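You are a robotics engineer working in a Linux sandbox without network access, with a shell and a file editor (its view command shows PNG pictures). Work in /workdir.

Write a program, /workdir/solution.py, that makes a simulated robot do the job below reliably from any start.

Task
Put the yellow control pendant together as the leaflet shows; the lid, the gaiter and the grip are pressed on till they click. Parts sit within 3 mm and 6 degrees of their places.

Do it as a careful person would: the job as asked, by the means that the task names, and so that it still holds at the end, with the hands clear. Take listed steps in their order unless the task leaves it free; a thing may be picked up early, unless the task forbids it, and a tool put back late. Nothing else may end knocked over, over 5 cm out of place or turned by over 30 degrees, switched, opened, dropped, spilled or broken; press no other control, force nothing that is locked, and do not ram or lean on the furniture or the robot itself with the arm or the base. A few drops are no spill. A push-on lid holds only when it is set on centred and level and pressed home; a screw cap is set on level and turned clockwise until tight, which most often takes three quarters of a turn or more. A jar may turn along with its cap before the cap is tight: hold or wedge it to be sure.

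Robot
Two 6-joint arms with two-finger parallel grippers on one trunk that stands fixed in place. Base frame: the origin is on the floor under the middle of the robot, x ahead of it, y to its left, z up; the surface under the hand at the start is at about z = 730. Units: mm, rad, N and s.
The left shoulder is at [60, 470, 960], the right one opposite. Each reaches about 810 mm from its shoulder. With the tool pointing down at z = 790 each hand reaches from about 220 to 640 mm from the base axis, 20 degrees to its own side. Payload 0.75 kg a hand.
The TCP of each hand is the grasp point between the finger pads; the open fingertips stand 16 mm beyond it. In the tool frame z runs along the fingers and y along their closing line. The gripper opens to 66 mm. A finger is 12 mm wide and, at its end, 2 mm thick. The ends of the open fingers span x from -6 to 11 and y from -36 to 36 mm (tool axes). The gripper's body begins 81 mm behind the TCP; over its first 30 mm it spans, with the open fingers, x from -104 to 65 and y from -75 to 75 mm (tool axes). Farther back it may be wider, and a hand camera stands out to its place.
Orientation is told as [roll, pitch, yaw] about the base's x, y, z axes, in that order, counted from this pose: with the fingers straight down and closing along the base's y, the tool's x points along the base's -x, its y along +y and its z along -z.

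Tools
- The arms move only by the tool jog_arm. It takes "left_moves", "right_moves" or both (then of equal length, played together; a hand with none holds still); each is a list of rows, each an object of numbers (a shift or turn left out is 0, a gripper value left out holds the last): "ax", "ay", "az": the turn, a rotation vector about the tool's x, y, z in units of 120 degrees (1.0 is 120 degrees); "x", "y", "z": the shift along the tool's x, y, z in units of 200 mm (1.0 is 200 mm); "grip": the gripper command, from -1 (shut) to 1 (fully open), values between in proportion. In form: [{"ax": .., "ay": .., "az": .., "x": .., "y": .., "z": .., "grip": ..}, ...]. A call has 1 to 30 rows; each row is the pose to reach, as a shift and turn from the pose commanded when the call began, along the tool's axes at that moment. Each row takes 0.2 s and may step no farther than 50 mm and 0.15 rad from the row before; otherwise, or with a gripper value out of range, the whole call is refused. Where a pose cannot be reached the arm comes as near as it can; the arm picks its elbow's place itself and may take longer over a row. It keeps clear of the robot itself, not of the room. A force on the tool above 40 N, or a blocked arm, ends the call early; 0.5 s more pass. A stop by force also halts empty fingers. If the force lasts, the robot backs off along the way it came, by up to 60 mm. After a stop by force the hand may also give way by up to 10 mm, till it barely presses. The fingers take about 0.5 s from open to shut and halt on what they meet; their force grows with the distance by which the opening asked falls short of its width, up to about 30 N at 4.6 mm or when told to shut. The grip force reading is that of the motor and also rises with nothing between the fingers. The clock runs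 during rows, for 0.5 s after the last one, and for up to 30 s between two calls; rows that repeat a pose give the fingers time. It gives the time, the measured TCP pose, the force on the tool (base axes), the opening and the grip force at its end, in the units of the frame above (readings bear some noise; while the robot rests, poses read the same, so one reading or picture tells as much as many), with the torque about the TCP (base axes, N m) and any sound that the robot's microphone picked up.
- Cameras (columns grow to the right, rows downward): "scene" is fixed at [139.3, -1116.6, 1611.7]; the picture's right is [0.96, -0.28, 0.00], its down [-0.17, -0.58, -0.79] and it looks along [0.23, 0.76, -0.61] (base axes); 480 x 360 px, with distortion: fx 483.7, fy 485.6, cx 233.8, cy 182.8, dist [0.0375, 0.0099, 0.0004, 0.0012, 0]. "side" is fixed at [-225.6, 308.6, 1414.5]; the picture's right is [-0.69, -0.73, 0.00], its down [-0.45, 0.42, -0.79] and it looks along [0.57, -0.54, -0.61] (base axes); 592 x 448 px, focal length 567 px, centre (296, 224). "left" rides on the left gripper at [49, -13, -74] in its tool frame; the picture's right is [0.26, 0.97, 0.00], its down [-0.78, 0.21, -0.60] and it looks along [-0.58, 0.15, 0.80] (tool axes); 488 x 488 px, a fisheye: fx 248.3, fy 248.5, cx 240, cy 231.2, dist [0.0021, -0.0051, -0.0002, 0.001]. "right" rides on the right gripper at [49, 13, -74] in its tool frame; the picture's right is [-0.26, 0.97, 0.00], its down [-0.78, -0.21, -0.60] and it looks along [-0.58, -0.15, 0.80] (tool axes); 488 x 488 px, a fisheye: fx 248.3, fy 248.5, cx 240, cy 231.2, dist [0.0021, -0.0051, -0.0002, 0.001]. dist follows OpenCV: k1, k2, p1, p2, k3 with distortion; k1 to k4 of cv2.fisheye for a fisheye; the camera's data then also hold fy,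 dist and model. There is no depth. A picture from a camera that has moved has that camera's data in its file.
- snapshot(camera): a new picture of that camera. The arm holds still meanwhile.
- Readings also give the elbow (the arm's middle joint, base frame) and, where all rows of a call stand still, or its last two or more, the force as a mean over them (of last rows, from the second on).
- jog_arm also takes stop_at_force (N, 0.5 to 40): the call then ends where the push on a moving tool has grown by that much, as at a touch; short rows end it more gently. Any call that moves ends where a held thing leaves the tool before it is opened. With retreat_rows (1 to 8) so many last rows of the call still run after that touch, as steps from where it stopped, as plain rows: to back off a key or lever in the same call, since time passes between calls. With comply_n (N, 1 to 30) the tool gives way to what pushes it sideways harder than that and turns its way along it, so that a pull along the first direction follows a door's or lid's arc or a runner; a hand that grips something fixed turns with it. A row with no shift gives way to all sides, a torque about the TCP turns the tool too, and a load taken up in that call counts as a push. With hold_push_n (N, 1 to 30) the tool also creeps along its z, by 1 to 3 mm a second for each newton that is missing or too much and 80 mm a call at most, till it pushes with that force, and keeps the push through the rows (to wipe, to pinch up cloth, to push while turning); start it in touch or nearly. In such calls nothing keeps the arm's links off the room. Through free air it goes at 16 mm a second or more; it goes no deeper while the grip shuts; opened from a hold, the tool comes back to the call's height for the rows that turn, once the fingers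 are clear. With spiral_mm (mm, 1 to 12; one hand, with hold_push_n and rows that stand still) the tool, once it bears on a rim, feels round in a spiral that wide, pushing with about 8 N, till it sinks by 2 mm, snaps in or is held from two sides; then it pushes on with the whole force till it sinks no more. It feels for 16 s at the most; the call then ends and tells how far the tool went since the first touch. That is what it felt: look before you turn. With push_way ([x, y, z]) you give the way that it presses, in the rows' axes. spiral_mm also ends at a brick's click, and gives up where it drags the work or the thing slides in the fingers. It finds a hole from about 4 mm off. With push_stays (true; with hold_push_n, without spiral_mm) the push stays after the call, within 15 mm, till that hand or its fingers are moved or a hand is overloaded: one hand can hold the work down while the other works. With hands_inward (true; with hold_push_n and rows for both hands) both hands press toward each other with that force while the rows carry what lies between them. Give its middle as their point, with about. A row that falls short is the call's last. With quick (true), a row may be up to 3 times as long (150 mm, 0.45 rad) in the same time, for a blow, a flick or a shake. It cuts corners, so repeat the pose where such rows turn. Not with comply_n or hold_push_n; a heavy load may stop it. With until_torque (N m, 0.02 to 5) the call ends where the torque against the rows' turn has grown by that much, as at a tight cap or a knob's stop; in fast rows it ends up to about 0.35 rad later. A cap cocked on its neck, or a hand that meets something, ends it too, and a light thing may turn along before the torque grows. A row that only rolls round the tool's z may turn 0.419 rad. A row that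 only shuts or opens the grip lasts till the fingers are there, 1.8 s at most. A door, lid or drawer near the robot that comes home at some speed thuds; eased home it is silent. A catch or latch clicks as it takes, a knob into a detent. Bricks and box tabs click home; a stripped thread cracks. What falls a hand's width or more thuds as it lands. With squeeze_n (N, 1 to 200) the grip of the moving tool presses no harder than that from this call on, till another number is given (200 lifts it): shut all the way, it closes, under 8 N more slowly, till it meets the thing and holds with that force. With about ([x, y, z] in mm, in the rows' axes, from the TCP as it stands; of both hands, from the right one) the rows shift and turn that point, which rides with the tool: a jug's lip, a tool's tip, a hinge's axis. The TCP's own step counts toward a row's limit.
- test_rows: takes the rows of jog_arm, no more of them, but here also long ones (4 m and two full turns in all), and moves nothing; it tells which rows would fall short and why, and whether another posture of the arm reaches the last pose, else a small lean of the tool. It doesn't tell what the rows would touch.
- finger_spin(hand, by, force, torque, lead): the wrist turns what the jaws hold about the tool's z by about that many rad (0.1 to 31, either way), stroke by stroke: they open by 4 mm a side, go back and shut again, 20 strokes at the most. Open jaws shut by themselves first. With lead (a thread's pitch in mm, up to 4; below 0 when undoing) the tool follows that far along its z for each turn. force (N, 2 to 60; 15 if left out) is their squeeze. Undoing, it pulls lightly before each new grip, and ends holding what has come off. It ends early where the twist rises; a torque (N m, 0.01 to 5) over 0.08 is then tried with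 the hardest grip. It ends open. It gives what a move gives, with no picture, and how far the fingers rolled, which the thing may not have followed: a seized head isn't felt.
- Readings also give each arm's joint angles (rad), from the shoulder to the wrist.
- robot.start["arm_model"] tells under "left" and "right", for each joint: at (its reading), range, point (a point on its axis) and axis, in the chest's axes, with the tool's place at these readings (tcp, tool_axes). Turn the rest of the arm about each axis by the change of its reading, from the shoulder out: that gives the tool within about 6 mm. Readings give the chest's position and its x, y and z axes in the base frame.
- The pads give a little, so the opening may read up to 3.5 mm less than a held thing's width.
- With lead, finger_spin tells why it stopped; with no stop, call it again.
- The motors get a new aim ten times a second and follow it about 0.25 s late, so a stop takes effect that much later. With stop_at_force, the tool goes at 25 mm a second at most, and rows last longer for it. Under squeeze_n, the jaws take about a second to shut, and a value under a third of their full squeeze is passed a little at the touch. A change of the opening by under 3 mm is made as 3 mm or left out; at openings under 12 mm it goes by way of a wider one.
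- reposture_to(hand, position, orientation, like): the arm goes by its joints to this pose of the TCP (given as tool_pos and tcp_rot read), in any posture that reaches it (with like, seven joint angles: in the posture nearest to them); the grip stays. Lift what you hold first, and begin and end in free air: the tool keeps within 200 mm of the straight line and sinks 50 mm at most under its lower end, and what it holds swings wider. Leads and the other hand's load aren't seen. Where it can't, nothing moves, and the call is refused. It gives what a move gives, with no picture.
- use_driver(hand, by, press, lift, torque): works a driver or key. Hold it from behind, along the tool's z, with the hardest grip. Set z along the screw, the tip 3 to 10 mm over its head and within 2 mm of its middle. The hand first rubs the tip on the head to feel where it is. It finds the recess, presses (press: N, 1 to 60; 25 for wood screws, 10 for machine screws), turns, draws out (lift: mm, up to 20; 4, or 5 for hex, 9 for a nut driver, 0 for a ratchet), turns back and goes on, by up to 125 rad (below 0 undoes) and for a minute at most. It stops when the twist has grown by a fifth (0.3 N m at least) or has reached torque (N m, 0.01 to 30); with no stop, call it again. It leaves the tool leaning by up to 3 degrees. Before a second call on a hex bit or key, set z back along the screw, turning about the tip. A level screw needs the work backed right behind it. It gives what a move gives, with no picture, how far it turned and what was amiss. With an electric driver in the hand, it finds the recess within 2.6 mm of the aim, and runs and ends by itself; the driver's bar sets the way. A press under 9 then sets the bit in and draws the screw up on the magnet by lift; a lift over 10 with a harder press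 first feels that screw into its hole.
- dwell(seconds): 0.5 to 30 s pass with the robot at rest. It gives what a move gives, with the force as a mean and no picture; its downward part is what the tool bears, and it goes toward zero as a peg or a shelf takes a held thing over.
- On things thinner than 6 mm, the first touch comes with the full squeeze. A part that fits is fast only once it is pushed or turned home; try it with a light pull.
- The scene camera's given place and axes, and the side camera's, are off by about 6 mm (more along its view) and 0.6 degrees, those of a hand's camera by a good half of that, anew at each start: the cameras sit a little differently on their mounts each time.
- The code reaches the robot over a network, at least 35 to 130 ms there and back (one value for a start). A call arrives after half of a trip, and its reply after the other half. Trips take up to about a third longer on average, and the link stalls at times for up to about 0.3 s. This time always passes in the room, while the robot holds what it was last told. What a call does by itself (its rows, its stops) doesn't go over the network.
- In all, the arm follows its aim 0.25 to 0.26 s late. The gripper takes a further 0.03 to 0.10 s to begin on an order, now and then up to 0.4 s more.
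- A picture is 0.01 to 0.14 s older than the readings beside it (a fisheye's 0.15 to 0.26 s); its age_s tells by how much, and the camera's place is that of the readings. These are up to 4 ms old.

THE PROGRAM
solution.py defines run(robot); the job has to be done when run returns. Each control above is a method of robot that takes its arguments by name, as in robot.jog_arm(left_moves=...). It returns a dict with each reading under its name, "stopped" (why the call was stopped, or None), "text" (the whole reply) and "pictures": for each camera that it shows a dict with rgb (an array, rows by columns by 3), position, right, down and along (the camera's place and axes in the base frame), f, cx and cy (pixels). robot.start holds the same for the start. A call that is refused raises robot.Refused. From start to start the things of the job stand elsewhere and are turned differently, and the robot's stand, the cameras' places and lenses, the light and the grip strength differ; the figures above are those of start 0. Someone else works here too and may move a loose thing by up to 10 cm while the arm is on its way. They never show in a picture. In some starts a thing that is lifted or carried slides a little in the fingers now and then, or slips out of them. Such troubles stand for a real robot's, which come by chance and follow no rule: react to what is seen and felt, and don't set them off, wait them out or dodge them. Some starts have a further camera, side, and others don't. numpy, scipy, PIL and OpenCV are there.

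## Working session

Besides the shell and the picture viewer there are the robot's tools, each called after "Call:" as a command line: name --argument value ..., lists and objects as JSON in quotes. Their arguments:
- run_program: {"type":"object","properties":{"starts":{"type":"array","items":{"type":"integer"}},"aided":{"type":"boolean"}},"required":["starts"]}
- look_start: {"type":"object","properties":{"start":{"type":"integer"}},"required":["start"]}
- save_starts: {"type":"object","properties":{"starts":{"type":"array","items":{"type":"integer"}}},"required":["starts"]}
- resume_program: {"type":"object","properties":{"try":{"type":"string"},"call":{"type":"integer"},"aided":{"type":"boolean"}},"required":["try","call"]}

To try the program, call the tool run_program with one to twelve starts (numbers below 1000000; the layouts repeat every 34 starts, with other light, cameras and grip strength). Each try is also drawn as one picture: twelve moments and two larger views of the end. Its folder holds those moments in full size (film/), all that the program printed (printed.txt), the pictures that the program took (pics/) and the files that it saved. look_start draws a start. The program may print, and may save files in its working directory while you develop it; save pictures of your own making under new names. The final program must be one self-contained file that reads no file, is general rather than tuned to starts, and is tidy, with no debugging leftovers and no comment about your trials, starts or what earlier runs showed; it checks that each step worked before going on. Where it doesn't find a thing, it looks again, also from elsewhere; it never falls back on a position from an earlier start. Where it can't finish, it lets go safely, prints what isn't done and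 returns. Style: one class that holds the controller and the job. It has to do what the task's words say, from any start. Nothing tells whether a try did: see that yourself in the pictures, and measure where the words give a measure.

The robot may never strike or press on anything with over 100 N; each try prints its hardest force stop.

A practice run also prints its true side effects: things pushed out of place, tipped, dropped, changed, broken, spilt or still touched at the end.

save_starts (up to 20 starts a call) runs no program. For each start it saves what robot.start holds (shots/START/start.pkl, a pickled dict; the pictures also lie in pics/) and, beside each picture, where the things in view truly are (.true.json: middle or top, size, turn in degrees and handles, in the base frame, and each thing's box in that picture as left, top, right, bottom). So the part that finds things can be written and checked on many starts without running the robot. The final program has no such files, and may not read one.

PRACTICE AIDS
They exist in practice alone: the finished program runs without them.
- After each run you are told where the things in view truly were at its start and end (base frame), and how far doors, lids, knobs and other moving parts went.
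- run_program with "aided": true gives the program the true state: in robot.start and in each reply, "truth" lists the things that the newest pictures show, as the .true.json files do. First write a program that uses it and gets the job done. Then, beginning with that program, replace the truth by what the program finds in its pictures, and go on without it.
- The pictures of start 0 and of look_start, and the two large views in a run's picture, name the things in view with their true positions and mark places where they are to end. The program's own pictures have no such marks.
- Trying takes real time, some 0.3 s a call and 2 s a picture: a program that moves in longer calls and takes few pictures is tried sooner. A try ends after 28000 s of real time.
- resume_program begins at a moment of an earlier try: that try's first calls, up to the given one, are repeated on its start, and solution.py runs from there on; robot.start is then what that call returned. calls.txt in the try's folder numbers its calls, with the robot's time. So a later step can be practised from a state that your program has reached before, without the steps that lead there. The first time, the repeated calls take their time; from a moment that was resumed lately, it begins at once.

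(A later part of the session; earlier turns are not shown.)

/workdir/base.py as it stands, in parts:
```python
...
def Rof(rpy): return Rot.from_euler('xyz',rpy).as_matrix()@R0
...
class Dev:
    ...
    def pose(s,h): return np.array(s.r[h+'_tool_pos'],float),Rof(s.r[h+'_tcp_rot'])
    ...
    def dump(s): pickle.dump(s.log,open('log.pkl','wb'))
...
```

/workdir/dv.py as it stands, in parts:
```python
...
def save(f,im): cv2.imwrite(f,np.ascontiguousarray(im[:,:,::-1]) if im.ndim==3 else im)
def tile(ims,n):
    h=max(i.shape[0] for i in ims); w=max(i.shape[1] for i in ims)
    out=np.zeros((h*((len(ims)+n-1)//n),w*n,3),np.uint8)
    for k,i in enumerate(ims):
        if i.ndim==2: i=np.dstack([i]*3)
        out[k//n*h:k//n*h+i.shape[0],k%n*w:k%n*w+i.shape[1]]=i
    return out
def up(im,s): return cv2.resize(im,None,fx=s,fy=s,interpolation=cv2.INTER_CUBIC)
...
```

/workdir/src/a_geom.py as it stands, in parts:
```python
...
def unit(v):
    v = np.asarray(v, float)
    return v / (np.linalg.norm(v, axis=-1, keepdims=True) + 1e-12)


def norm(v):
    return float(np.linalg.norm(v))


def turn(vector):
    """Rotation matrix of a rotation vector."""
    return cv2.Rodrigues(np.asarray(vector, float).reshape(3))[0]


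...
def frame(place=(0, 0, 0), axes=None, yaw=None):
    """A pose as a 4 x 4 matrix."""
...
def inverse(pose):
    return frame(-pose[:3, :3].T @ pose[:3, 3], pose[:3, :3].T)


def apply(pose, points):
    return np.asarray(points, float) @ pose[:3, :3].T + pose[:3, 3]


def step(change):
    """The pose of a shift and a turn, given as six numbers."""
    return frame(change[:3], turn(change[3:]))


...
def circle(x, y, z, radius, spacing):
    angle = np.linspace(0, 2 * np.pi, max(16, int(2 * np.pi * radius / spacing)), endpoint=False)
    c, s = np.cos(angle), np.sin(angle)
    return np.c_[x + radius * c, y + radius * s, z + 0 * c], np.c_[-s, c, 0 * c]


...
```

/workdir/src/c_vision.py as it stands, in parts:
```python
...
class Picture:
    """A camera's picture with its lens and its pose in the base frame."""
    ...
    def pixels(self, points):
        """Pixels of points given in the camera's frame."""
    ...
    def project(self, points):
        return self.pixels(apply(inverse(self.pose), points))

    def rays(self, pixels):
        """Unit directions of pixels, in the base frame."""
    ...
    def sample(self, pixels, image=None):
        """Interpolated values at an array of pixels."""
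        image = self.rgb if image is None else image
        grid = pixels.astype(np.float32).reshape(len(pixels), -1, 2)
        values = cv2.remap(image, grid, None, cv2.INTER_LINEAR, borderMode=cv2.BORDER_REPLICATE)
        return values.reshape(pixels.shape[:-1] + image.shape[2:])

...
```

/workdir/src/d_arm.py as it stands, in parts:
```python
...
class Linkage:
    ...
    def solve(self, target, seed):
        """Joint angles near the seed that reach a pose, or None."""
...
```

```bash
cd /workdir && cat > t5.py <<'E'
from eng import *
L=pickle.load(open('runs/005_start9/log.pkl','rb'))
def g(im): return np.clip(255*(im/255.)**.75,0,255).astype(np.uint8)
ims=[g(dv.up(L[i]['pic']['rgb'][40:330,100:390],1.3)[::-1,::-1]) for i in (17,18,19,21,22,24,26,27,28,30,33,36)]
dv.save('v/a.png',dv.tile(ims,4))
ims=[g(L[i]['pic']['rgb'][0:400,40:448][::-1,::-1]) for i in (39,42,43,44,46,49,50,51)]
dv.save('v/b.png',dv.tile(ims,4))
E
python t5.py
```

```text
(no output)
```

View /workdir/v/a.png

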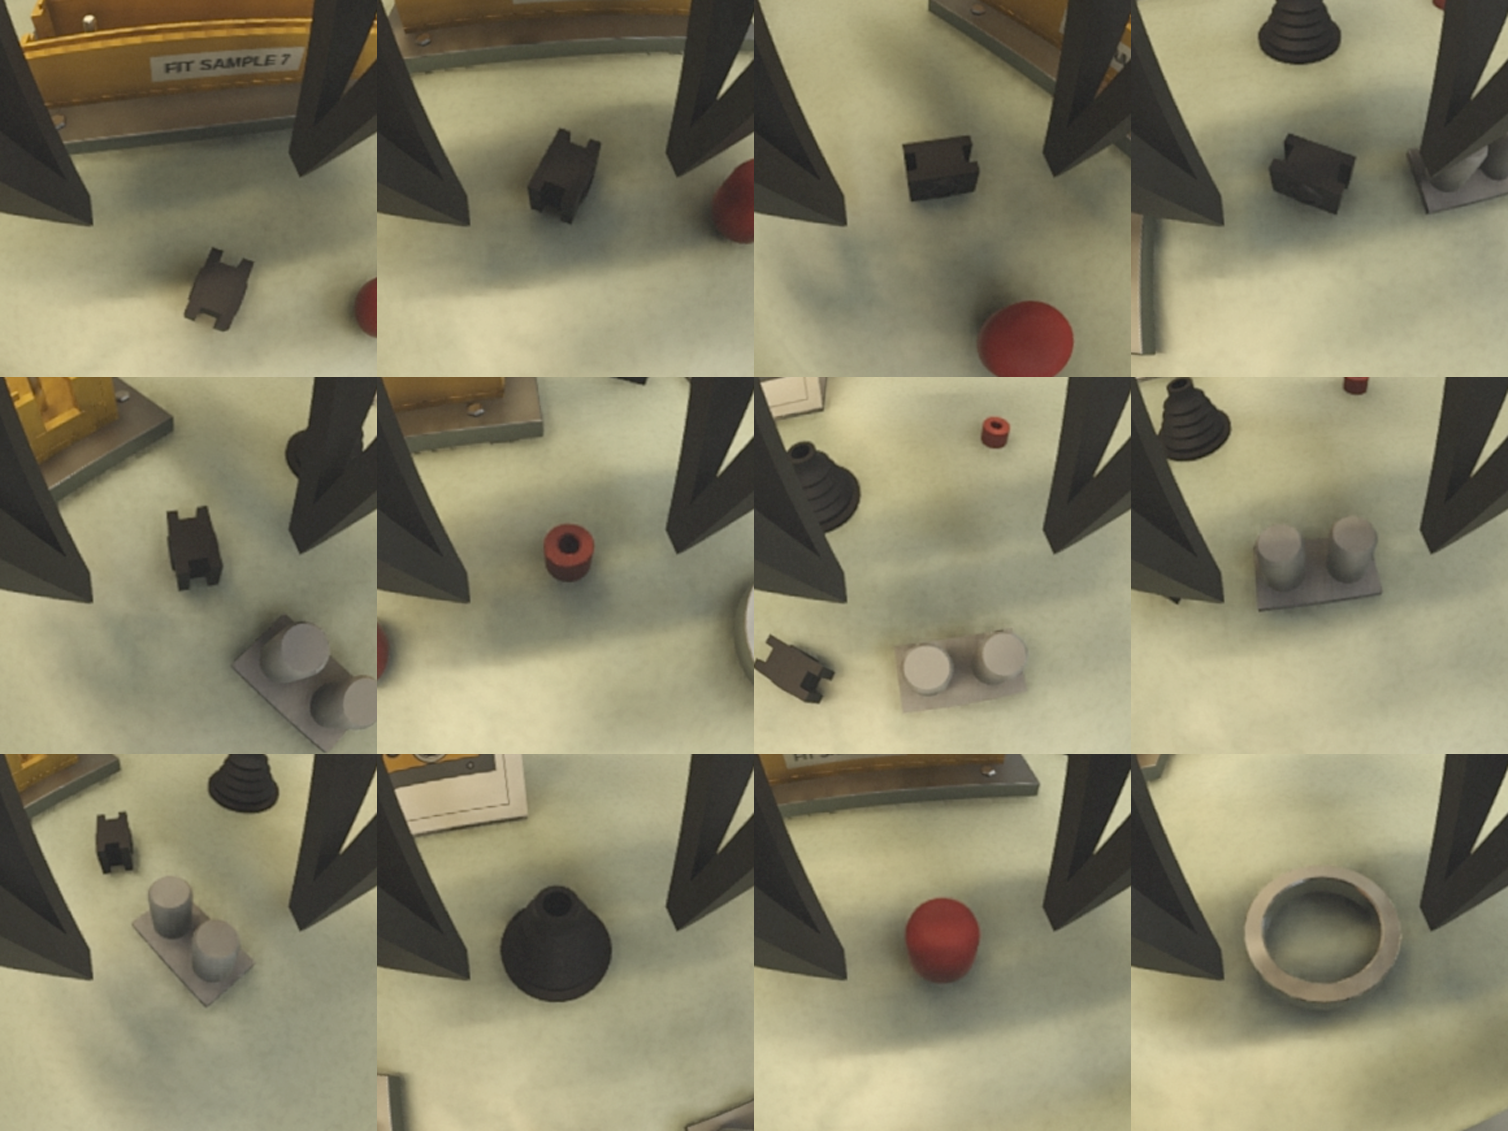

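View /workdir/v/b.png

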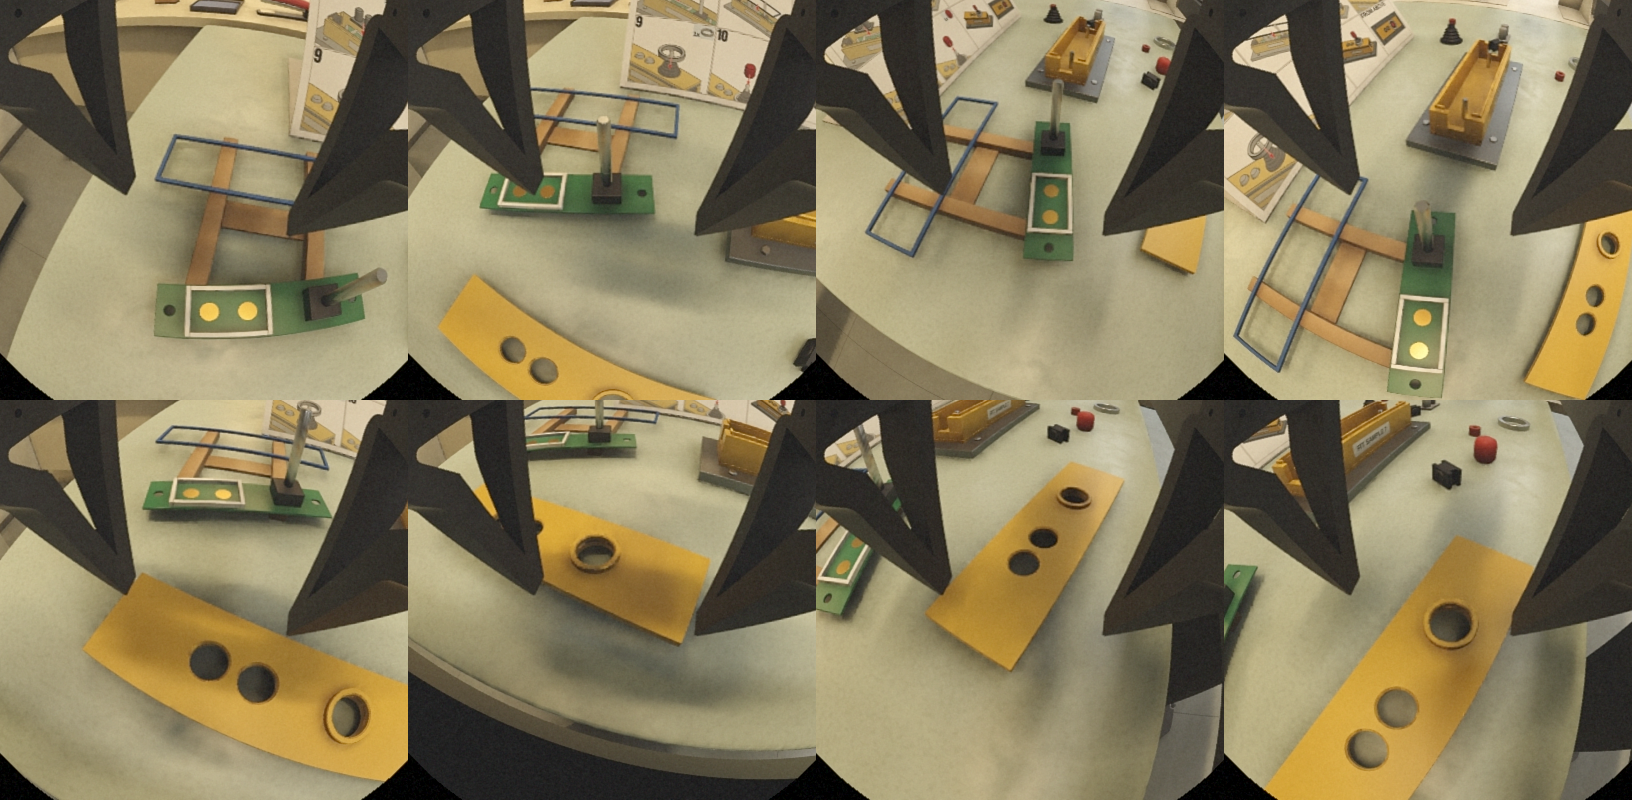

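```bash
cd /workdir && cat > t5.py <<'E'
from eng import *
from base import Rof
L=pickle.load(open('runs/007_start14/log.pkl','rb'))
for i,e in enumerate(L):
    h=e['cam']; 
    if e['tag']=='finger':
        p=Picture(e['pic']); T=frame(e['r'][h+'_tool_pos'],Rof(e['r'][h+'_tcp_rot']))
        print(i,h,e['r'][h+'_grip_width'],(inverse(T)@p.pose)[:3].round(3).ravel())
def g(im): return np.clip(255*(im/160.)**.7,0,255).astype(np.uint8)
ims=[g(dv.up(L[i]['pic']['rgb'][150:488],1.6)) for i in (6,10,12,14)]
dv.save('v/a.png',dv.tile(ims,2))
E
python t5.py
```

```text
0 left 66.1 [ 2.5500e-01 -7.7600e-01 -5.7700e-01  4.8948e+01  9.6700e-01  2.0400e-01
  1.5300e-01 -1.3207e+01 -1.0000e-03 -5.9700e-01  8.0200e-01 -7.4861e+01]
1 left 50.0 [  0.254  -0.776  -0.577  48.993   0.967   0.204   0.152 -13.332  -0.
  -0.596   0.803 -75.279]
2 left 32.9 [ 2.5500e-01 -7.7600e-01 -5.7700e-01  4.8931e+01  9.6700e-01  2.0400e-01
  1.5400e-01 -1.3309e+01 -2.0000e-03 -5.9700e-01  8.0200e-01 -7.5172e+01]
3 left 16.1 [ 2.5400e-01 -7.7700e-01 -5.7600e-01  4.9244e+01  9.6700e-01  2.0400e-01
  1.5300e-01 -1.3359e+01 -1.0000e-03 -5.9600e-01  8.0300e-01 -7.5195e+01]
4 left 0.0 [ 2.5400e-01 -7.7700e-01 -5.7600e-01  4.9090e+01  9.6700e-01  2.0300e-01
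  1.5300e-01 -1.3461e+01 -2.0000e-03 -5.9600e-01  8.0300e-01 -7.5095e+01]
5 left 65.8 [ 2.5400e-01 -7.7700e-01 -5.7600e-01  4.8964e+01  9.6700e-01  2.0400e-01
  1.5200e-01 -1.3059e+01 -1.0000e-03 -5.9600e-01  8.0300e-01 -7.5191e+01]
6 right 66.1 [-2.5700e-01 -7.7600e-01 -5.7700e-01  4.8895e+01  9.6600e-01 -2.0700e-01
 -1.5300e-01  1.2963e+01 -1.0000e-03 -5.9700e-01  8.0300e-01 -7.4204e+01]
7 right 58.1 [-2.5700e-01 -7.7600e-01 -5.7500e-01  4.8641e+01  9.6600e-01 -2.0700e-01
 -1.5300e-01  1.3159e+01 -1.0000e-03 -5.9500e-01  8.0400e-01 -7.4162e+01]
8 right 49.0 [-2.5800e-01 -7.7600e-01 -5.7500e-01  4.8589e+01  9.6600e-01 -2.0800e-01
 -1.5300e-01  1.3160e+01 -1.0000e-03 -5.9500e-01  8.0300e-01 -7.4067e+01]
9 right 40.9 [-2.5700e-01 -7.7600e-01 -5.7600e-01  4.8668e+01  9.6600e-01 -2.0700e-01
 -1.5300e-01  1.3265e+01 -1.0000e-03 -5.9600e-01  8.0300e-01 -7.4062e+01]
10 right 32.9 [-2.5700e-01 -7.7600e-01 -5.7700e-01  4.8920e+01  9.6600e-01 -2.0700e-01
 -1.5300e-01  1.3263e+01 -1.0000e-03 -5.9600e-01  8.0300e-01 -7.4263e+01]
11 right 24.8 [ -0.256  -0.777  -0.575  48.72    0.967  -0.206  -0.152  13.463  -0.
  -0.595   0.804 -74.159]
12 right 16.1 [-2.5700e-01 -7.7500e-01 -5.7700e-01  4.8717e+01  9.6600e-01 -2.0700e-01
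 -1.5300e-01  1.3365e+01 -1.0000e-03 -5.9700e-01  8.0200e-01 -7.4067e+01]
13 right 8.0 [-2.5700e-01 -7.7700e-01 -5.7500e-01  4.8822e+01  9.6600e-01 -2.0700e-01
 -1.5200e-01  1.2987e+01 -1.0000e-03 -5.9500e-01  8.0400e-01 -7.4367e+01]
14 right 0.0 [-2.5900e-01 -7.7600e-01 -5.7500e-01  4.8379e+01  9.6600e-01 -2.0800e-01
 -1.5300e-01  1.3264e+01 -1.0000e-03 -5.9500e-01  8.0400e-01 -7.4153e+01]
```

View /workdir/v/a.png

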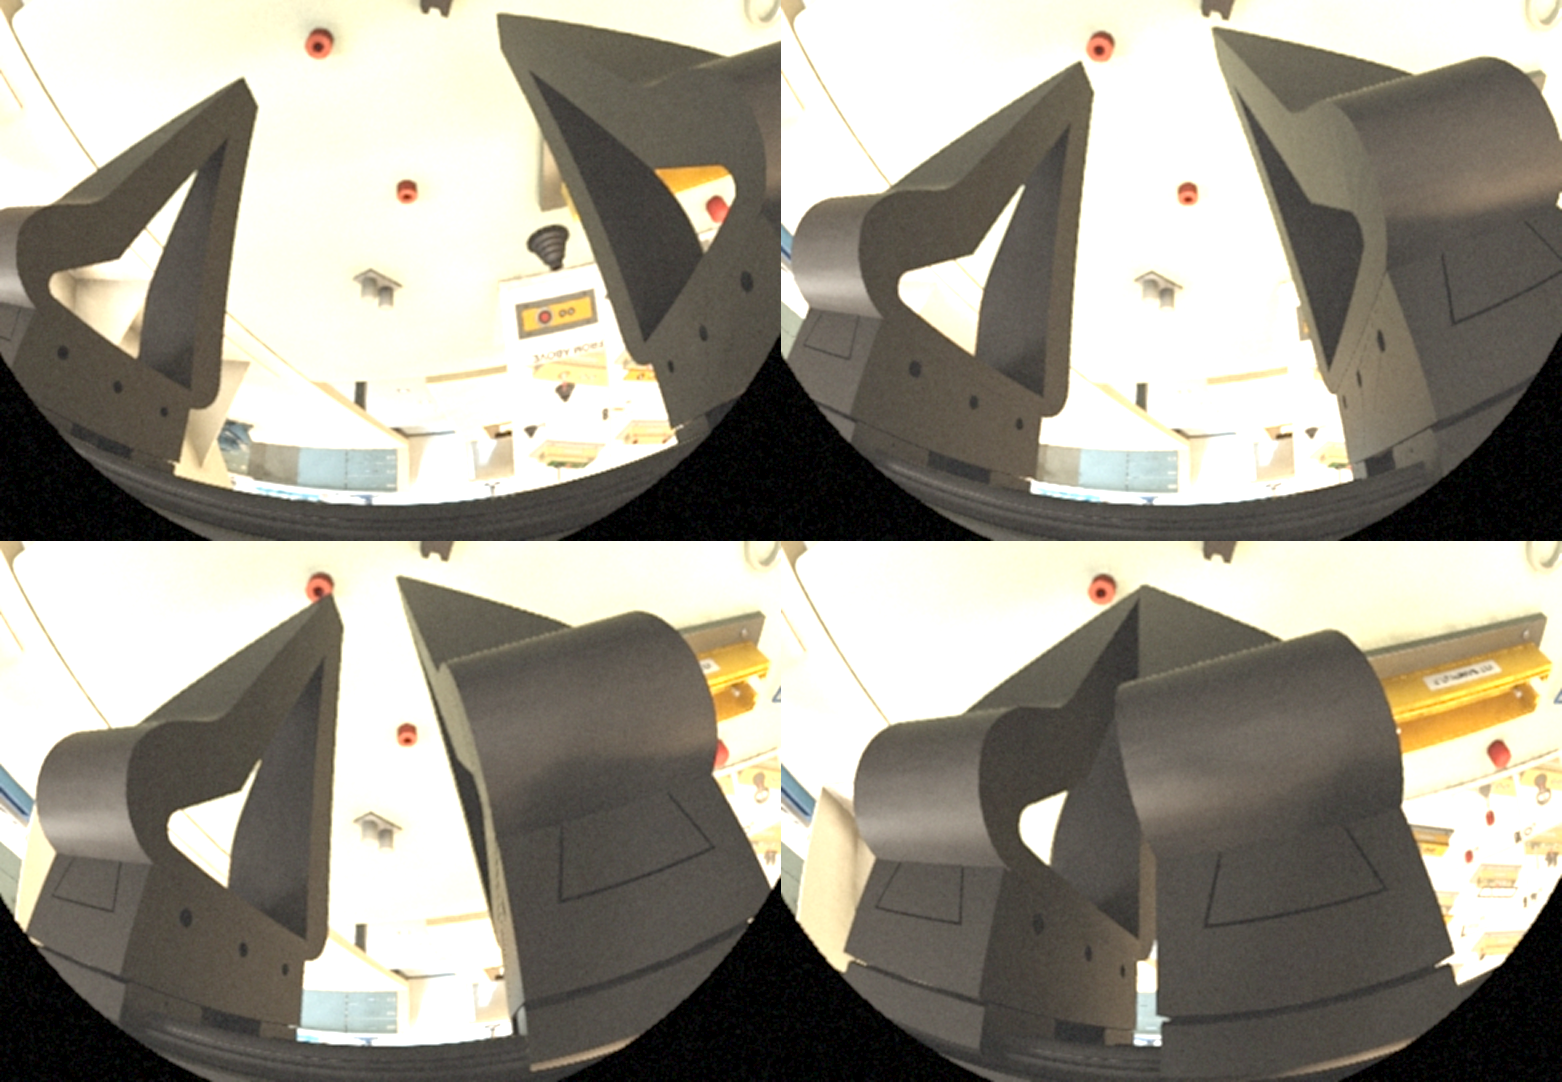

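```bash
cd /workdir && cat > t5.py <<'E'
from eng import *
from base import Rof
np.set_printoptions(precision=1,suppress=True,linewidth=170)
L=pickle.load(open('runs/007_start14/log.pkl','rb'))
def P(i,L=L):
    e=L[i];h=e['cam'];p=Picture(e['pic']); T=frame(e['r'][h+'_tool_pos'],Rof(e['r'][h+'_tcp_rot'])); p.pose=inverse(T)@p.pose; return p,e['r'][h+'_grip_width']
idx=(6,10,12,14); off=[(0,0),(781,0),(0,541),(781,541)]
def tri(name,obs):
    A=np.zeros((3,3));b=np.zeros(3);pl=[]
    for k,s,u,v in obs:
        p,w=P(idx[k]); r=p.rays(np.array([(u-off[k][0]+.5)/1.6-.5,(v-off[k][1]+.5)/1.6+149.5])); o=p.pose[:3,3].copy()
        o[1]=s*o[1]-w/2; r[1]*=s
        M=np.eye(3)-np.outer(r,r); A+=M; b+=M@o
    print(name,np.linalg.solve(A,b))
tri('tipA',[(0,-1,243,78),(1,-1,1081,62),(2,-1,332,594),(0,1,498,14),(1,1,1213,28),(2,1,397,576)])
tri('tipB',[(0,-1,257,106),(1,-1,1094,92),(2,-1,343,626),(0,1,501,48)])
tri('low',[(0,-1,219,392),(1,-1,1066,400),(2,-1,327,941),(0,1,628,352),(1,1,1320,375)])
tri('notch',[(0,-1,108,203),(1,-1,973,198),(2,-1,218,715),(3,-1,1062,708),(1,1,1296,111),(2,1,437,670)])
tri('notch out',[(1,-1,885,192),(2,-1,137,724),(3,-1,968,711)])
tri('base',[(0,-1,181,462),(1,-1,1040,470),(2,-1,300,1030),(0,1,670,428),(1,1,1355,460)])
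tri('bulge in',[(0,-1,33,306),(1,-1,886,318),(2,-1,156,864),(3,-1,1000,866),(1,1,1386,272),(2,1,494,838),(3,1,1140,858)])
tri('bulge out',[(1,-1,806,311),(2,-1,57,855),(3,-1,875,853),(2,1,712,772),(3,1,1400,805)])
tri('foot out',[(2,-1,25,938),(3,-1,845,952),(2,1,778,912),(3,1,1453,953)])
tri('foot in',[(2,-1,112,985),(3,-1,980,1005),(2,1,524,1002),(3,1,1160,1016),(1,1,1435,423)])
L9=pickle.load(open('runs/007_start9/log.pkl','rb'))
ims=[]
for i in (0,6):
    a=L[i]['pic']['rgb'].mean(2); b=L9[i]['pic']['rgb'].mean(2)
    ims.append(np.dstack([a<75,b<75,b<75]).astype(np.uint8)*255); print(L9[i]['pic']['cx'],L[i]['pic']['cx'],L9[i]['pic']['cy'],L[i]['pic']['cy'],L9[i]['pic']['f'],L[i]['pic']['f'])
dv.save('v/a.png',dv.tile(ims,2))
E
python t5.py
```

```text
tipA [14.6 -1.2  7.1]
tipB [ 7.8 -2.5  3.7]
low [-15.9   4.4 -56.5]
notch [ 23.    4.7 -41.1]
notch out [ 26.8  15.9 -43.6]
base [-11.6   6.1 -72. ]
bulge in [ 24.7   5.8 -61.7]
bulge out [ 25.   22.9 -61.9]
foot out [ 24.4  23.3 -72.7]
foot in [ 24.4   6.3 -72.9]
240.0 240.0 231.2 231.2 248.3 248.3
240.0 240.0 231.2 231.2 248.3 248.3
```

View /workdir/v/a.png

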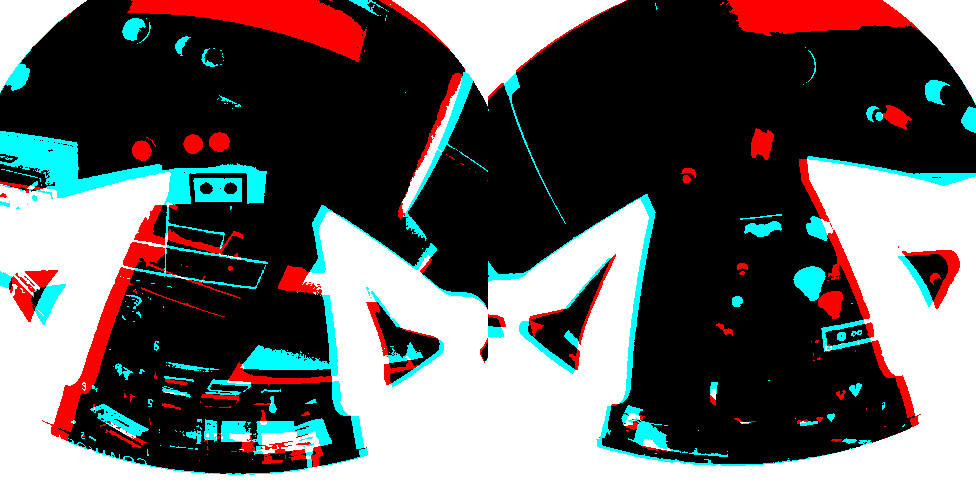

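```bash
cd /workdir && cat > t6.py <<'E'
import t3
from t3 import *
r=least_squares(res,np.zeros(54),args=('',),method='lm',x_scale='jac',max_nfev=400); x=r.x
print(np.degrees(x[:6]),x[6:18]); Mt=M@step(x[6:12]); print(M,'\n',Mt)
C=np.linalg.inv(r.jac.T@r.jac)*.28**2; print(np.sqrt(np.diag(C))[:18])
pickle.dump((x,M,Mt,P[0]['T0']),open('mount9.pkl','wb'))
E
python t6.py
python - <<'E'
import re
s=open('/workdir/t5.py').read()
s=s[:s.index("def tri(")]+'''
PTS=[]
def tri(name,obs): PTS.append((name,obs))
'''+s[s.index("tri('tipA'"):s.index("L9=")]+'''
PP=[P(i) for i in idx]
def res(x):
    out=[]
    for (name,obs),X in zip(PTS,x[4:].reshape(-1,3)):
        for k,s,u,v in obs:
            p,w=PP[k]; T=frame([0,x[0],0])@p.pose@step(np.r_[0,0,0,x[1:4]])
            out+=list(p.pixels(apply(inverse(T),[X[0],s*(w/2+X[1]),X[2]]))-[(u-off[k][0]+.5)/1.6-.5,(v-off[k][1]+.5)/1.6+149.5])
    return np.r_[out,x[1:4]*200]
r=least_squares(res,np.r_[0,0,0,0,np.tile([10,3,-30.],len(PTS))],loss='soft_l1'); print(r.x[:4]*[1,57,57,57],r.fun.std())
for (n,_),X in zip(PTS,r.x[4:].reshape(-1,3)): print(n,X)
'''
open('/workdir/t5b.py','w').write(s)
E
python t5b.py
```

```text
[ 0.     0.001  0.001 -0.     0.     0.   ] [ -0.255  -0.775  -0.578  48.126   0.967  -0.204  -0.154  13.201   0.002  -0.598   0.802 -74.247]
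[-0.  0.  0. -0. -0. -0.] [ -0.256  -0.776  -0.576  48.126   0.967  -0.204  -0.154  13.253   0.001  -0.597   0.803 -74.274]
[-0.     0.     0.001 -0.     0.    -0.   ] [ -0.256  -0.776  -0.577  48.175   0.967  -0.205  -0.153  13.104   0.001  -0.597   0.802 -74.203]
[ 0.618  0.55  -0.788 -2.399  1.364 -0.514] [ 0.182  1.792  2.15  -0.004 -0.003 -0.002  0.989 -0.791  2.037  0.001  0.     0.007]
[[ -0.255  -0.775  -0.578  48.126]
 [  0.967  -0.204  -0.154  13.201]
 [  0.002  -0.598   0.802 -74.247]
 [  0.      0.      0.      1.   ]] 
 [[ -0.255  -0.773  -0.58   45.448]
 [  0.967  -0.201  -0.158  12.681]
 [  0.005  -0.601   0.799 -73.594]
 [  0.      0.      0.      1.   ]]
[0.001 0.001 0.001 0.001 0.001 0.005 0.229 0.196 0.275 0.    0.003 0.004 0.243 0.251 0.506 0.    0.    0.001]
[0.3 0.1 0.7 0. ] 2.6236393718002518
tipA [11.8  0.1 13.4]
tipB [ 3.5 -0.6 11.6]
low [-20.4   6.1 -55.3]
notch [ 21.8   5.6 -39. ]
notch out [ 26.3  15.4 -43. ]
base [-15.7   8.  -72. ]
bulge in [ 23.1   6.9 -60.9]
bulge out [ 23.5  24.3 -61. ]
foot out [ 23.2  24.3 -72.5]
foot in [ 23.    6.8 -72.7]
```

```bash
cd /workdir && cat > t5.py <<'E'
from eng import *
from base import Rof
L=pickle.load(open('runs/007_start9/log.pkl','rb'))
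x,M,Mt,T0=pickle.load(open('mount9.pkl','rb'))
def g(im): return np.clip(255*(im/130.)**.8,0,255).astype(np.uint8)
ims=[]
for i in (6,9,12):
    p=Picture(L[i]['pic']); p.pose=Mt; w=L[i]['r']['right_grip_width']; print(w)
    im=g(dv.up(p.rgb[140:280,120:380].clip(0,255),4).clip(0,255))
    for s in(-1,1):
        for X in ([6,0,16],[-6,0,16],[6,2,16],[-6,2,16],[0,0,0],[11,0,0],[-6,0,0]):
            u=p.project(np.array([X[0],s*(w/2+X[1]),X[2]])); cv2.circle(im,(int((u[0]-120+.5)*4),int((u[1]-140+.5)*4)),3,(255,0,0) if X[2] else (0,255,0),-1)
    ims.append(im)
dv.save('v/a.png',dv.tile(ims,1))
E
python t5.py
```

```text
66.0
41.0
16.0
```

View /workdir/v/a.png

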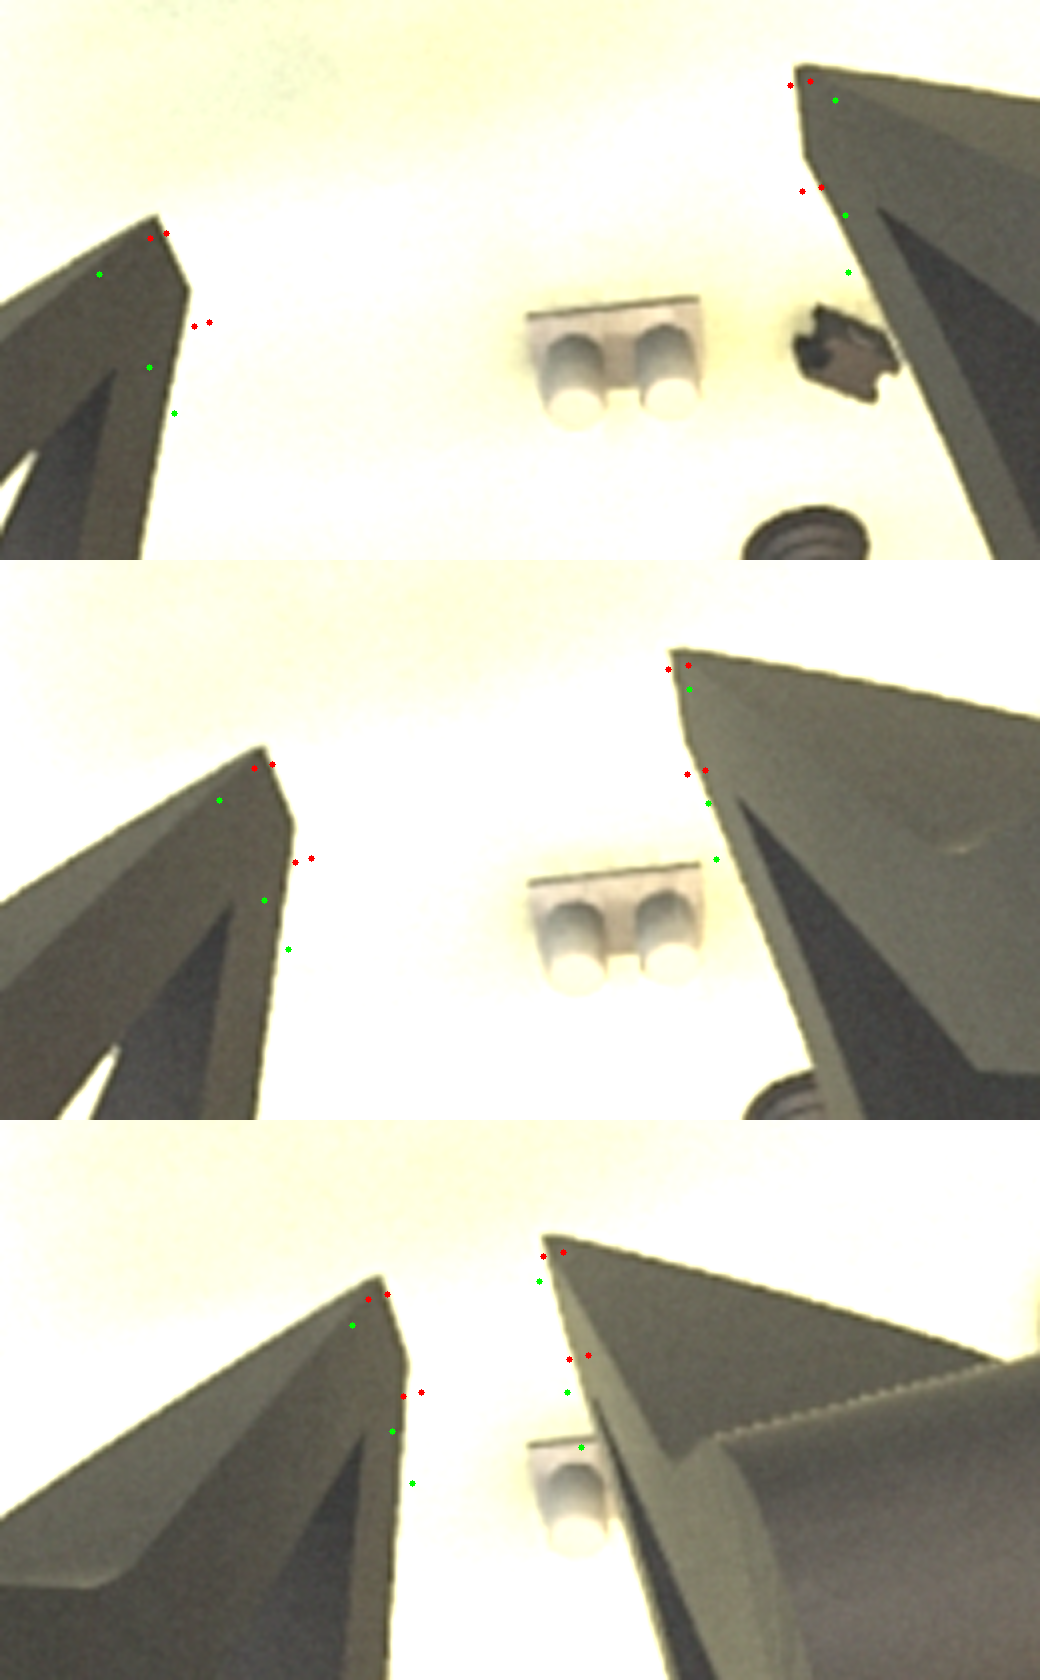

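```bash
cd /workdir && cat > fit_finger.py <<'E'
from eng import *
from base import Rof
np.set_printoptions(precision=2,suppress=True,linewidth=170)
x,M,Mt,T0=pickle.load(open('mount9.pkl','rb'))
V=[]
for si,s in enumerate((9,14)):
    L=pickle.load(open(f'runs/007_start{s}/log.pkl','rb'))
    for e in L:
        if e['tag']!='finger': continue
        h=e['cam'];p=Picture(e['pic']); T=frame(e['r'][h+'_tool_pos'],Rof(e['r'][h+'_tcp_rot'])); p.pose=inverse(T)@p.pose
        g=cv2.GaussianBlur(p.rgb.mean(2),(0,0),.5); gx=cv2.Sobel(g,cv2.CV_32F,1,0)/8; gy=cv2.Sobel(g,cv2.CV_32F,0,1)/8
        E=cv2.Canny(g.astype(np.uint8),60,140,L2gradient=True); vv,uu=np.nonzero(E); n=unit(np.c_[gx[vv,uu],gy[vv,uu]]); U=np.c_[uu,vv]*1.
        mag=np.hypot(gx,gy); a,b,c=(p.sample(U+k*n,mag) for k in(-1,0,1)); U=U+n*np.clip((a-c)/(2*np.minimum(a+c-2*b,-1e-3)),-1,1)[:,None]
        ok=(p.sample(U-3*n,g)<68)&(p.sample(U-6*n,g)<68)&(p.sample(U+3*n,g)>90)&(U[:,1]>140)&(np.linalg.norm(U-p.centre,axis=1)<250)
        U=U[ok]; V.append(dict(p=p,w=e['r'][h+'_grip_width'],k=2*si+(h=='left'),U=U,rays=p.rays(U)@p.pose[:3,:3]))
M0={k:[v for v in V if v['k']==k][0]['p'].pose for k in range(4)}; M0[0]=Mt
def hulls(q):
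    A=[(q[0],q[2],16),(q[1],q[2],16),(q[0],q[2]+1,16),(q[1],q[2]+1,16),(q[3],q[4],-57),(q[3],q[4]+12,-57),(q[5],q[6],q[7]),(q[8],q[9],q[10])]
    an=np.linspace(0,2*np.pi,12,endpoint=False)
    B=[(q[11]+q[13]*np.cos(a),u,q[12]+q[13]*np.sin(a)) for a in an for u in (q[14],q[15])]
    C=[(xx,u,z) for xx in(q[16],q[17]) for u in(q[18],q[15]) for z in(-58,-85)]
    return [np.array(a,float) for a in (A,B,C)]
def dist(pts,eye,rays):
    d=unit(pts-eye); m=unit(d.mean(0)); e1=unit(np.cross(m,[0,1,0])); e2=np.cross(m,e1)
    ix=ConvexHull(np.c_[d@e1,d@e2]/(d@m)[:,None]).vertices
    n=unit(np.cross(d[np.roll(ix,-1)],d[ix])); return (rays@n.T).max(1)*248
def res(x,sel=None):
    out=[]; H=hulls(x[24:])
    for i,v in enumerate(V):
        T=M0[v['k']]@step(x[6*v['k']:6*v['k']+6]); rays=(v['rays'] if sel is None else v['rays'][sel[i]])@T[:3,:3].T
        out.append(np.min([dist((h+[0,v['w']/2,0])*[1,s,1],T[:3,3],rays) for h in H for s in(-1,1)],0))
    if sel is None: return out
    return np.r_[np.concatenate(out),x[:3]*20,x[3:6]*1000,(x[6:24].reshape(3,6)*[.2,.2,.2,100,100,100]).ravel(),(x[24:]-q0)*.3]
q0=np.array([8,-2,0,-20,6,21,5.5,-39,25,15,-43,20,-52,9,7,24,-16,23,8.])
x=np.r_[np.zeros(24),q0]
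for th in (14,9,5,3,2,1.5):
    sel=[np.flatnonzero(np.abs(d)<th)[::2] for d in res(x)]
    r=least_squares(res,x,args=(sel,),loss='cauchy',f_scale=th/3,x_scale='jac',max_nfev=10); x=r.x
    print(th,sum(map(len,sel)),np.median(np.abs(r.fun)),x[24:])
print(x[:24].reshape(4,6)*[1,1,1,57,57,57])
for k in range(4): print((M0[k]@step(x[6*k:6*k+6]))[:3,3])
D=res(x); ims=[]
for i in (0,2,6,9,12,21):
    im=np.clip(V[i]['p'].rgb*1.5,0,255).astype(np.uint8)
    for u,d in zip(V[i]['U'],D[i]):
        if abs(d)<12: im[int(u[1]+.5),int(u[0]+.5)]=(0,255,0) if abs(d)<.6 else (255,0,0) if d>0 else (0,0,255)
    ims.append(im[130:])
dv.save('v/a.png',dv.tile(ims,3))
E
time python fit_finger.py
```

```text
14 16585 0.5796206771587098 [ 13.34   3.84   0.11 -21.05   6.54  21.     5.09 -39.    23.88  21.34 -35.07  24.01 -52.34   9.17  13.31  25.09 -12.71  25.27   6.89]
9 17560 0.5560864275806493 [ 13.52   3.87   0.24 -21.27   6.67  23.05   5.32 -45.98  23.83  21.66 -34.83  24.02 -52.48   9.23  14.83  25.07 -12.63  25.39   6.99]
5 16541 0.4508444579544428 [ 10.57   0.8    0.27 -24.87   6.74  23.28   5.6  -46.22  20.4   22.14 -35.39  19.94 -52.35   9.48  16.21  25.36 -16.58  21.39   7.17]
3 15262 0.33516079260748505 [ 10.93   1.16   0.29 -24.64   6.85  23.9    5.83 -46.14  20.66  22.62 -35.52  20.15 -52.32   9.57  16.74  25.58 -16.44  21.61   7.34]
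2 14078 0.27048735008575747 [  6.1   -3.57   0.27 -29.39   6.98  20.57   5.94 -45.39  15.88  23.1  -35.4   15.52 -52.31   9.68  17.08  25.68 -21.03  17.08   7.48]
1.5 13108 0.2044824657722509 [  5.8   -3.55   0.15 -29.71   7.05  14.53   5.28 -38.73  15.57  23.35 -35.49  15.24 -52.39   9.76  17.26  25.69 -21.72  16.76   7.74]
[[ 0.27  3.87 -0.    0.76  0.19 -0.38]
 [-1.23  2.21  3.94  0.44  0.47 -0.38]
 [ 2.67  5.42  2.15  0.69  0.63 -0.06]
 [-3.94 -0.02  1.84  0.84  0.19 -0.18]]
[ 42.39  12.17 -75.92]
[ 45.23 -13.01 -73.24]
[ 42.77  14.09 -75.71]
[ 46.9  -16.74 -73.36]
real	0m59.364s
user	1m6.359s
sys	0m0.428s
```

View /workdir/v/a.png

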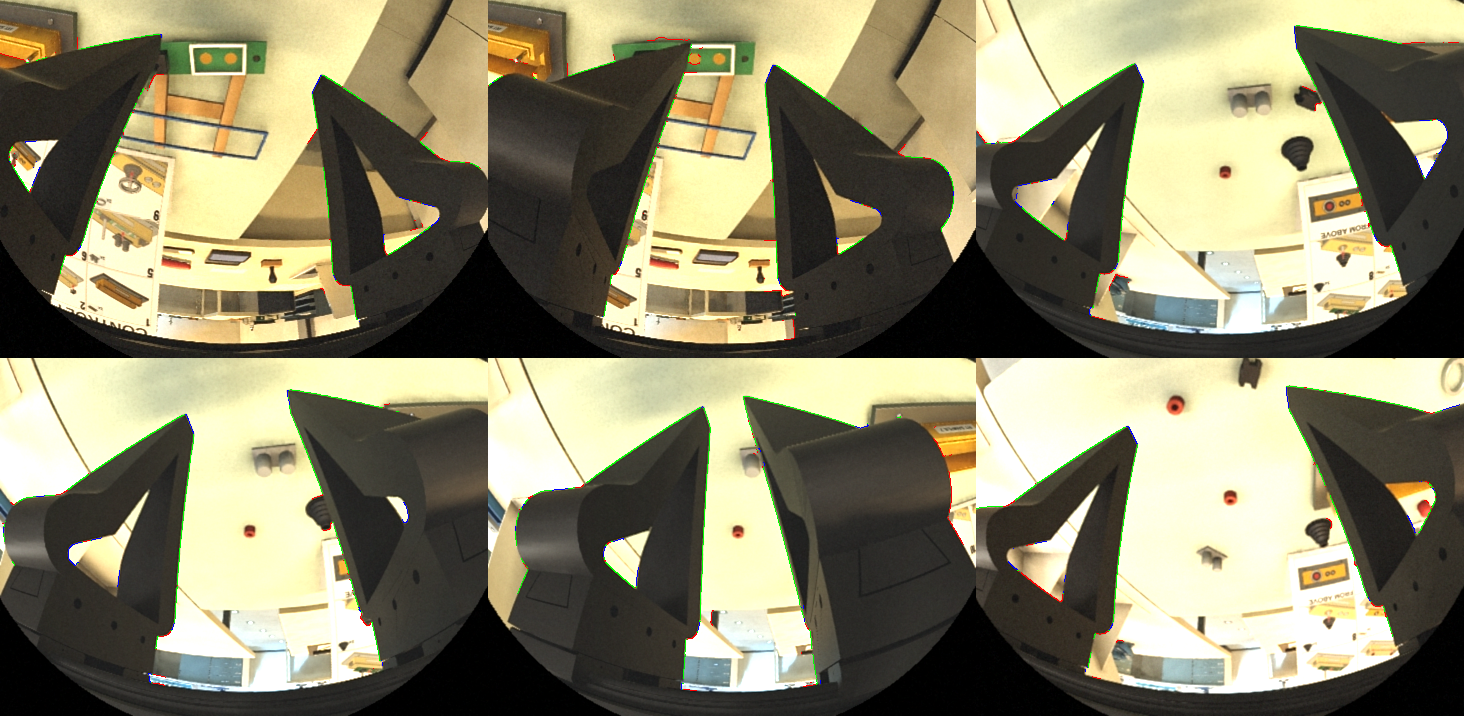

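```bash
cd /workdir && python - <<'E'
s=open('fit_finger.py').read()
s=s.replace("A=[(q[0],q[2],16),(q[1],q[2],16),(q[0],q[2]+1,16),(q[1],q[2]+1,16),","A=[(q[0],q[2],q[19]),(q[1],q[21],q[20]),(q[0],q[2]+q[22],q[19]),(q[1],q[21]+q[22],q[20]),")
s=s.replace("q0=np.array([8,-2,0,-20,6,21,5.5,-39,25,15,-43,20,-52,9,7,24,-16,23,8.])","q0=np.array([8,-2,0,-26,7,18,5.3,-38,18.5,23,-34,18.3,-50.5,9.7,9,25.7,-18.7,19.8,7.7,17,16,0,1])")
s=s.replace("T=M0[v['k']]@step(x[6*v['k']:6*v['k']+6]);","T=mount(x,v['k']);")
s=s.replace("def res(","def mount(x,k):\n    d=x[6*k:6*k+6]*([0,1,0,1,0,1] if k==0 else 1); return frame(M0[k][:3,3]+d[:3],turn(d[3:])@M0[k][:3,:3])\ndef res(")
s=s.replace("x[:3]*20,x[3:6]*1000","x[:3]*1,x[3:6]*100").replace("for th in (14,9,5,3,2,1.5)","for th in (14,9,5,3,2,1.5,1.5)").replace("(M0[k]@step(x[6*k:6*k+6]))","mount(x,k)")
s=s.replace("r=least_squares(res,x,args=(sel,),loss='cauchy',f_scale=th/3,x_scale='jac',max_nfev=10); x=r.x","""for it in range(3):
        f=res(x,sel); w=1/(1+(f/(th/3))**2); w[sum(map(len,sel)):]=1
        J=np.stack([(res(x+1e-4*e,sel)-f)/1e-4 for e in np.eye(len(x))],1); x=x-np.linalg.solve(J.T@(w[:,None]*J),J.T@(w*f))""").replace("r.fun","f")
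open('fit_finger.py','w').write(s)
E
time python fit_finger.py
```

```text
14 17286 1.044135944635075 [  8.65  -1.18  -0.08 -26.33   6.59 -18.51   4.58 -37.44  17.46  21.43 -30.33  19.24 -51.21   8.97   9.51  25.37 -18.04  20.18   6.95  15.64  13.52  -0.14   0.35]
9 17399 0.7180716064474597 [  8.74  -1.17   0.33 -26.3    6.77  15.58   4.46 -39.8   17.82  20.99 -30.82  19.23 -51.33   8.97  10.61  25.39 -17.36  20.29   6.96  15.45  14.23   0.16  -0.23]
5 15936 0.5140570634923185 [  8.56  -1.27   1.19 -26.11   6.81  24.32   5.73 -49.19  18.2   21.01 -31.72  19.24 -51.42   8.94  11.01  25.48 -17.32  20.32   7.07  15.05  14.54   0.99  -1.03]
3 14439 0.3749047181667158 [  8.46  -1.32   1.61 -26.18   6.88  25.57   5.79 -48.74  18.25  21.3  -31.99  19.12 -51.3    8.96  11.35  25.84 -17.41  20.19   7.18  14.88  14.5    1.47  -1.48]
2 13222 0.3000859678277387 [  8.46  -1.31   1.7  -26.33   6.99  26.48   5.83 -48.23  18.09  21.7  -31.9   19.1  -51.28   8.94  11.47  26.03 -17.6   20.15   7.29  14.84  14.33   1.57  -1.59]
1.5 12378 0.2547353183611579 [  8.49  -1.23   1.73 -26.49   7.05  26.55   5.95 -48.28  18.04  21.89 -31.92  19.09 -51.25   8.92  11.51  26.17 -17.7   20.11   7.33  14.78  14.26   1.59  -1.61]
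1.5 12290 0.23669192605318914 [  8.49  -1.21   1.72 -26.58   7.07  26.52   5.99 -48.25  18.02  22.02 -32.    18.96 -51.11   8.93  11.55  26.36 -17.66  19.94   7.31  14.79  14.28   1.58  -1.61]
[[ 0.   -0.37  0.    0.1   0.   -0.29]
 [-0.73 -0.31  2.67 -0.13 -0.35 -0.68]
 [-2.64  1.09 -0.34 -0.62 -0.25 -0.41]
 [ 1.56 -3.14  2.26  0.28  0.09 -0.07]]
[ 45.45  12.31 -73.59]
[ 48.8  -13.19 -72.42]
[ 46.25  14.05 -74.55]
[ 50.51 -16.34 -72.6 ]
real	0m33.475s
user	0m35.513s
sys	0m0.296s
```

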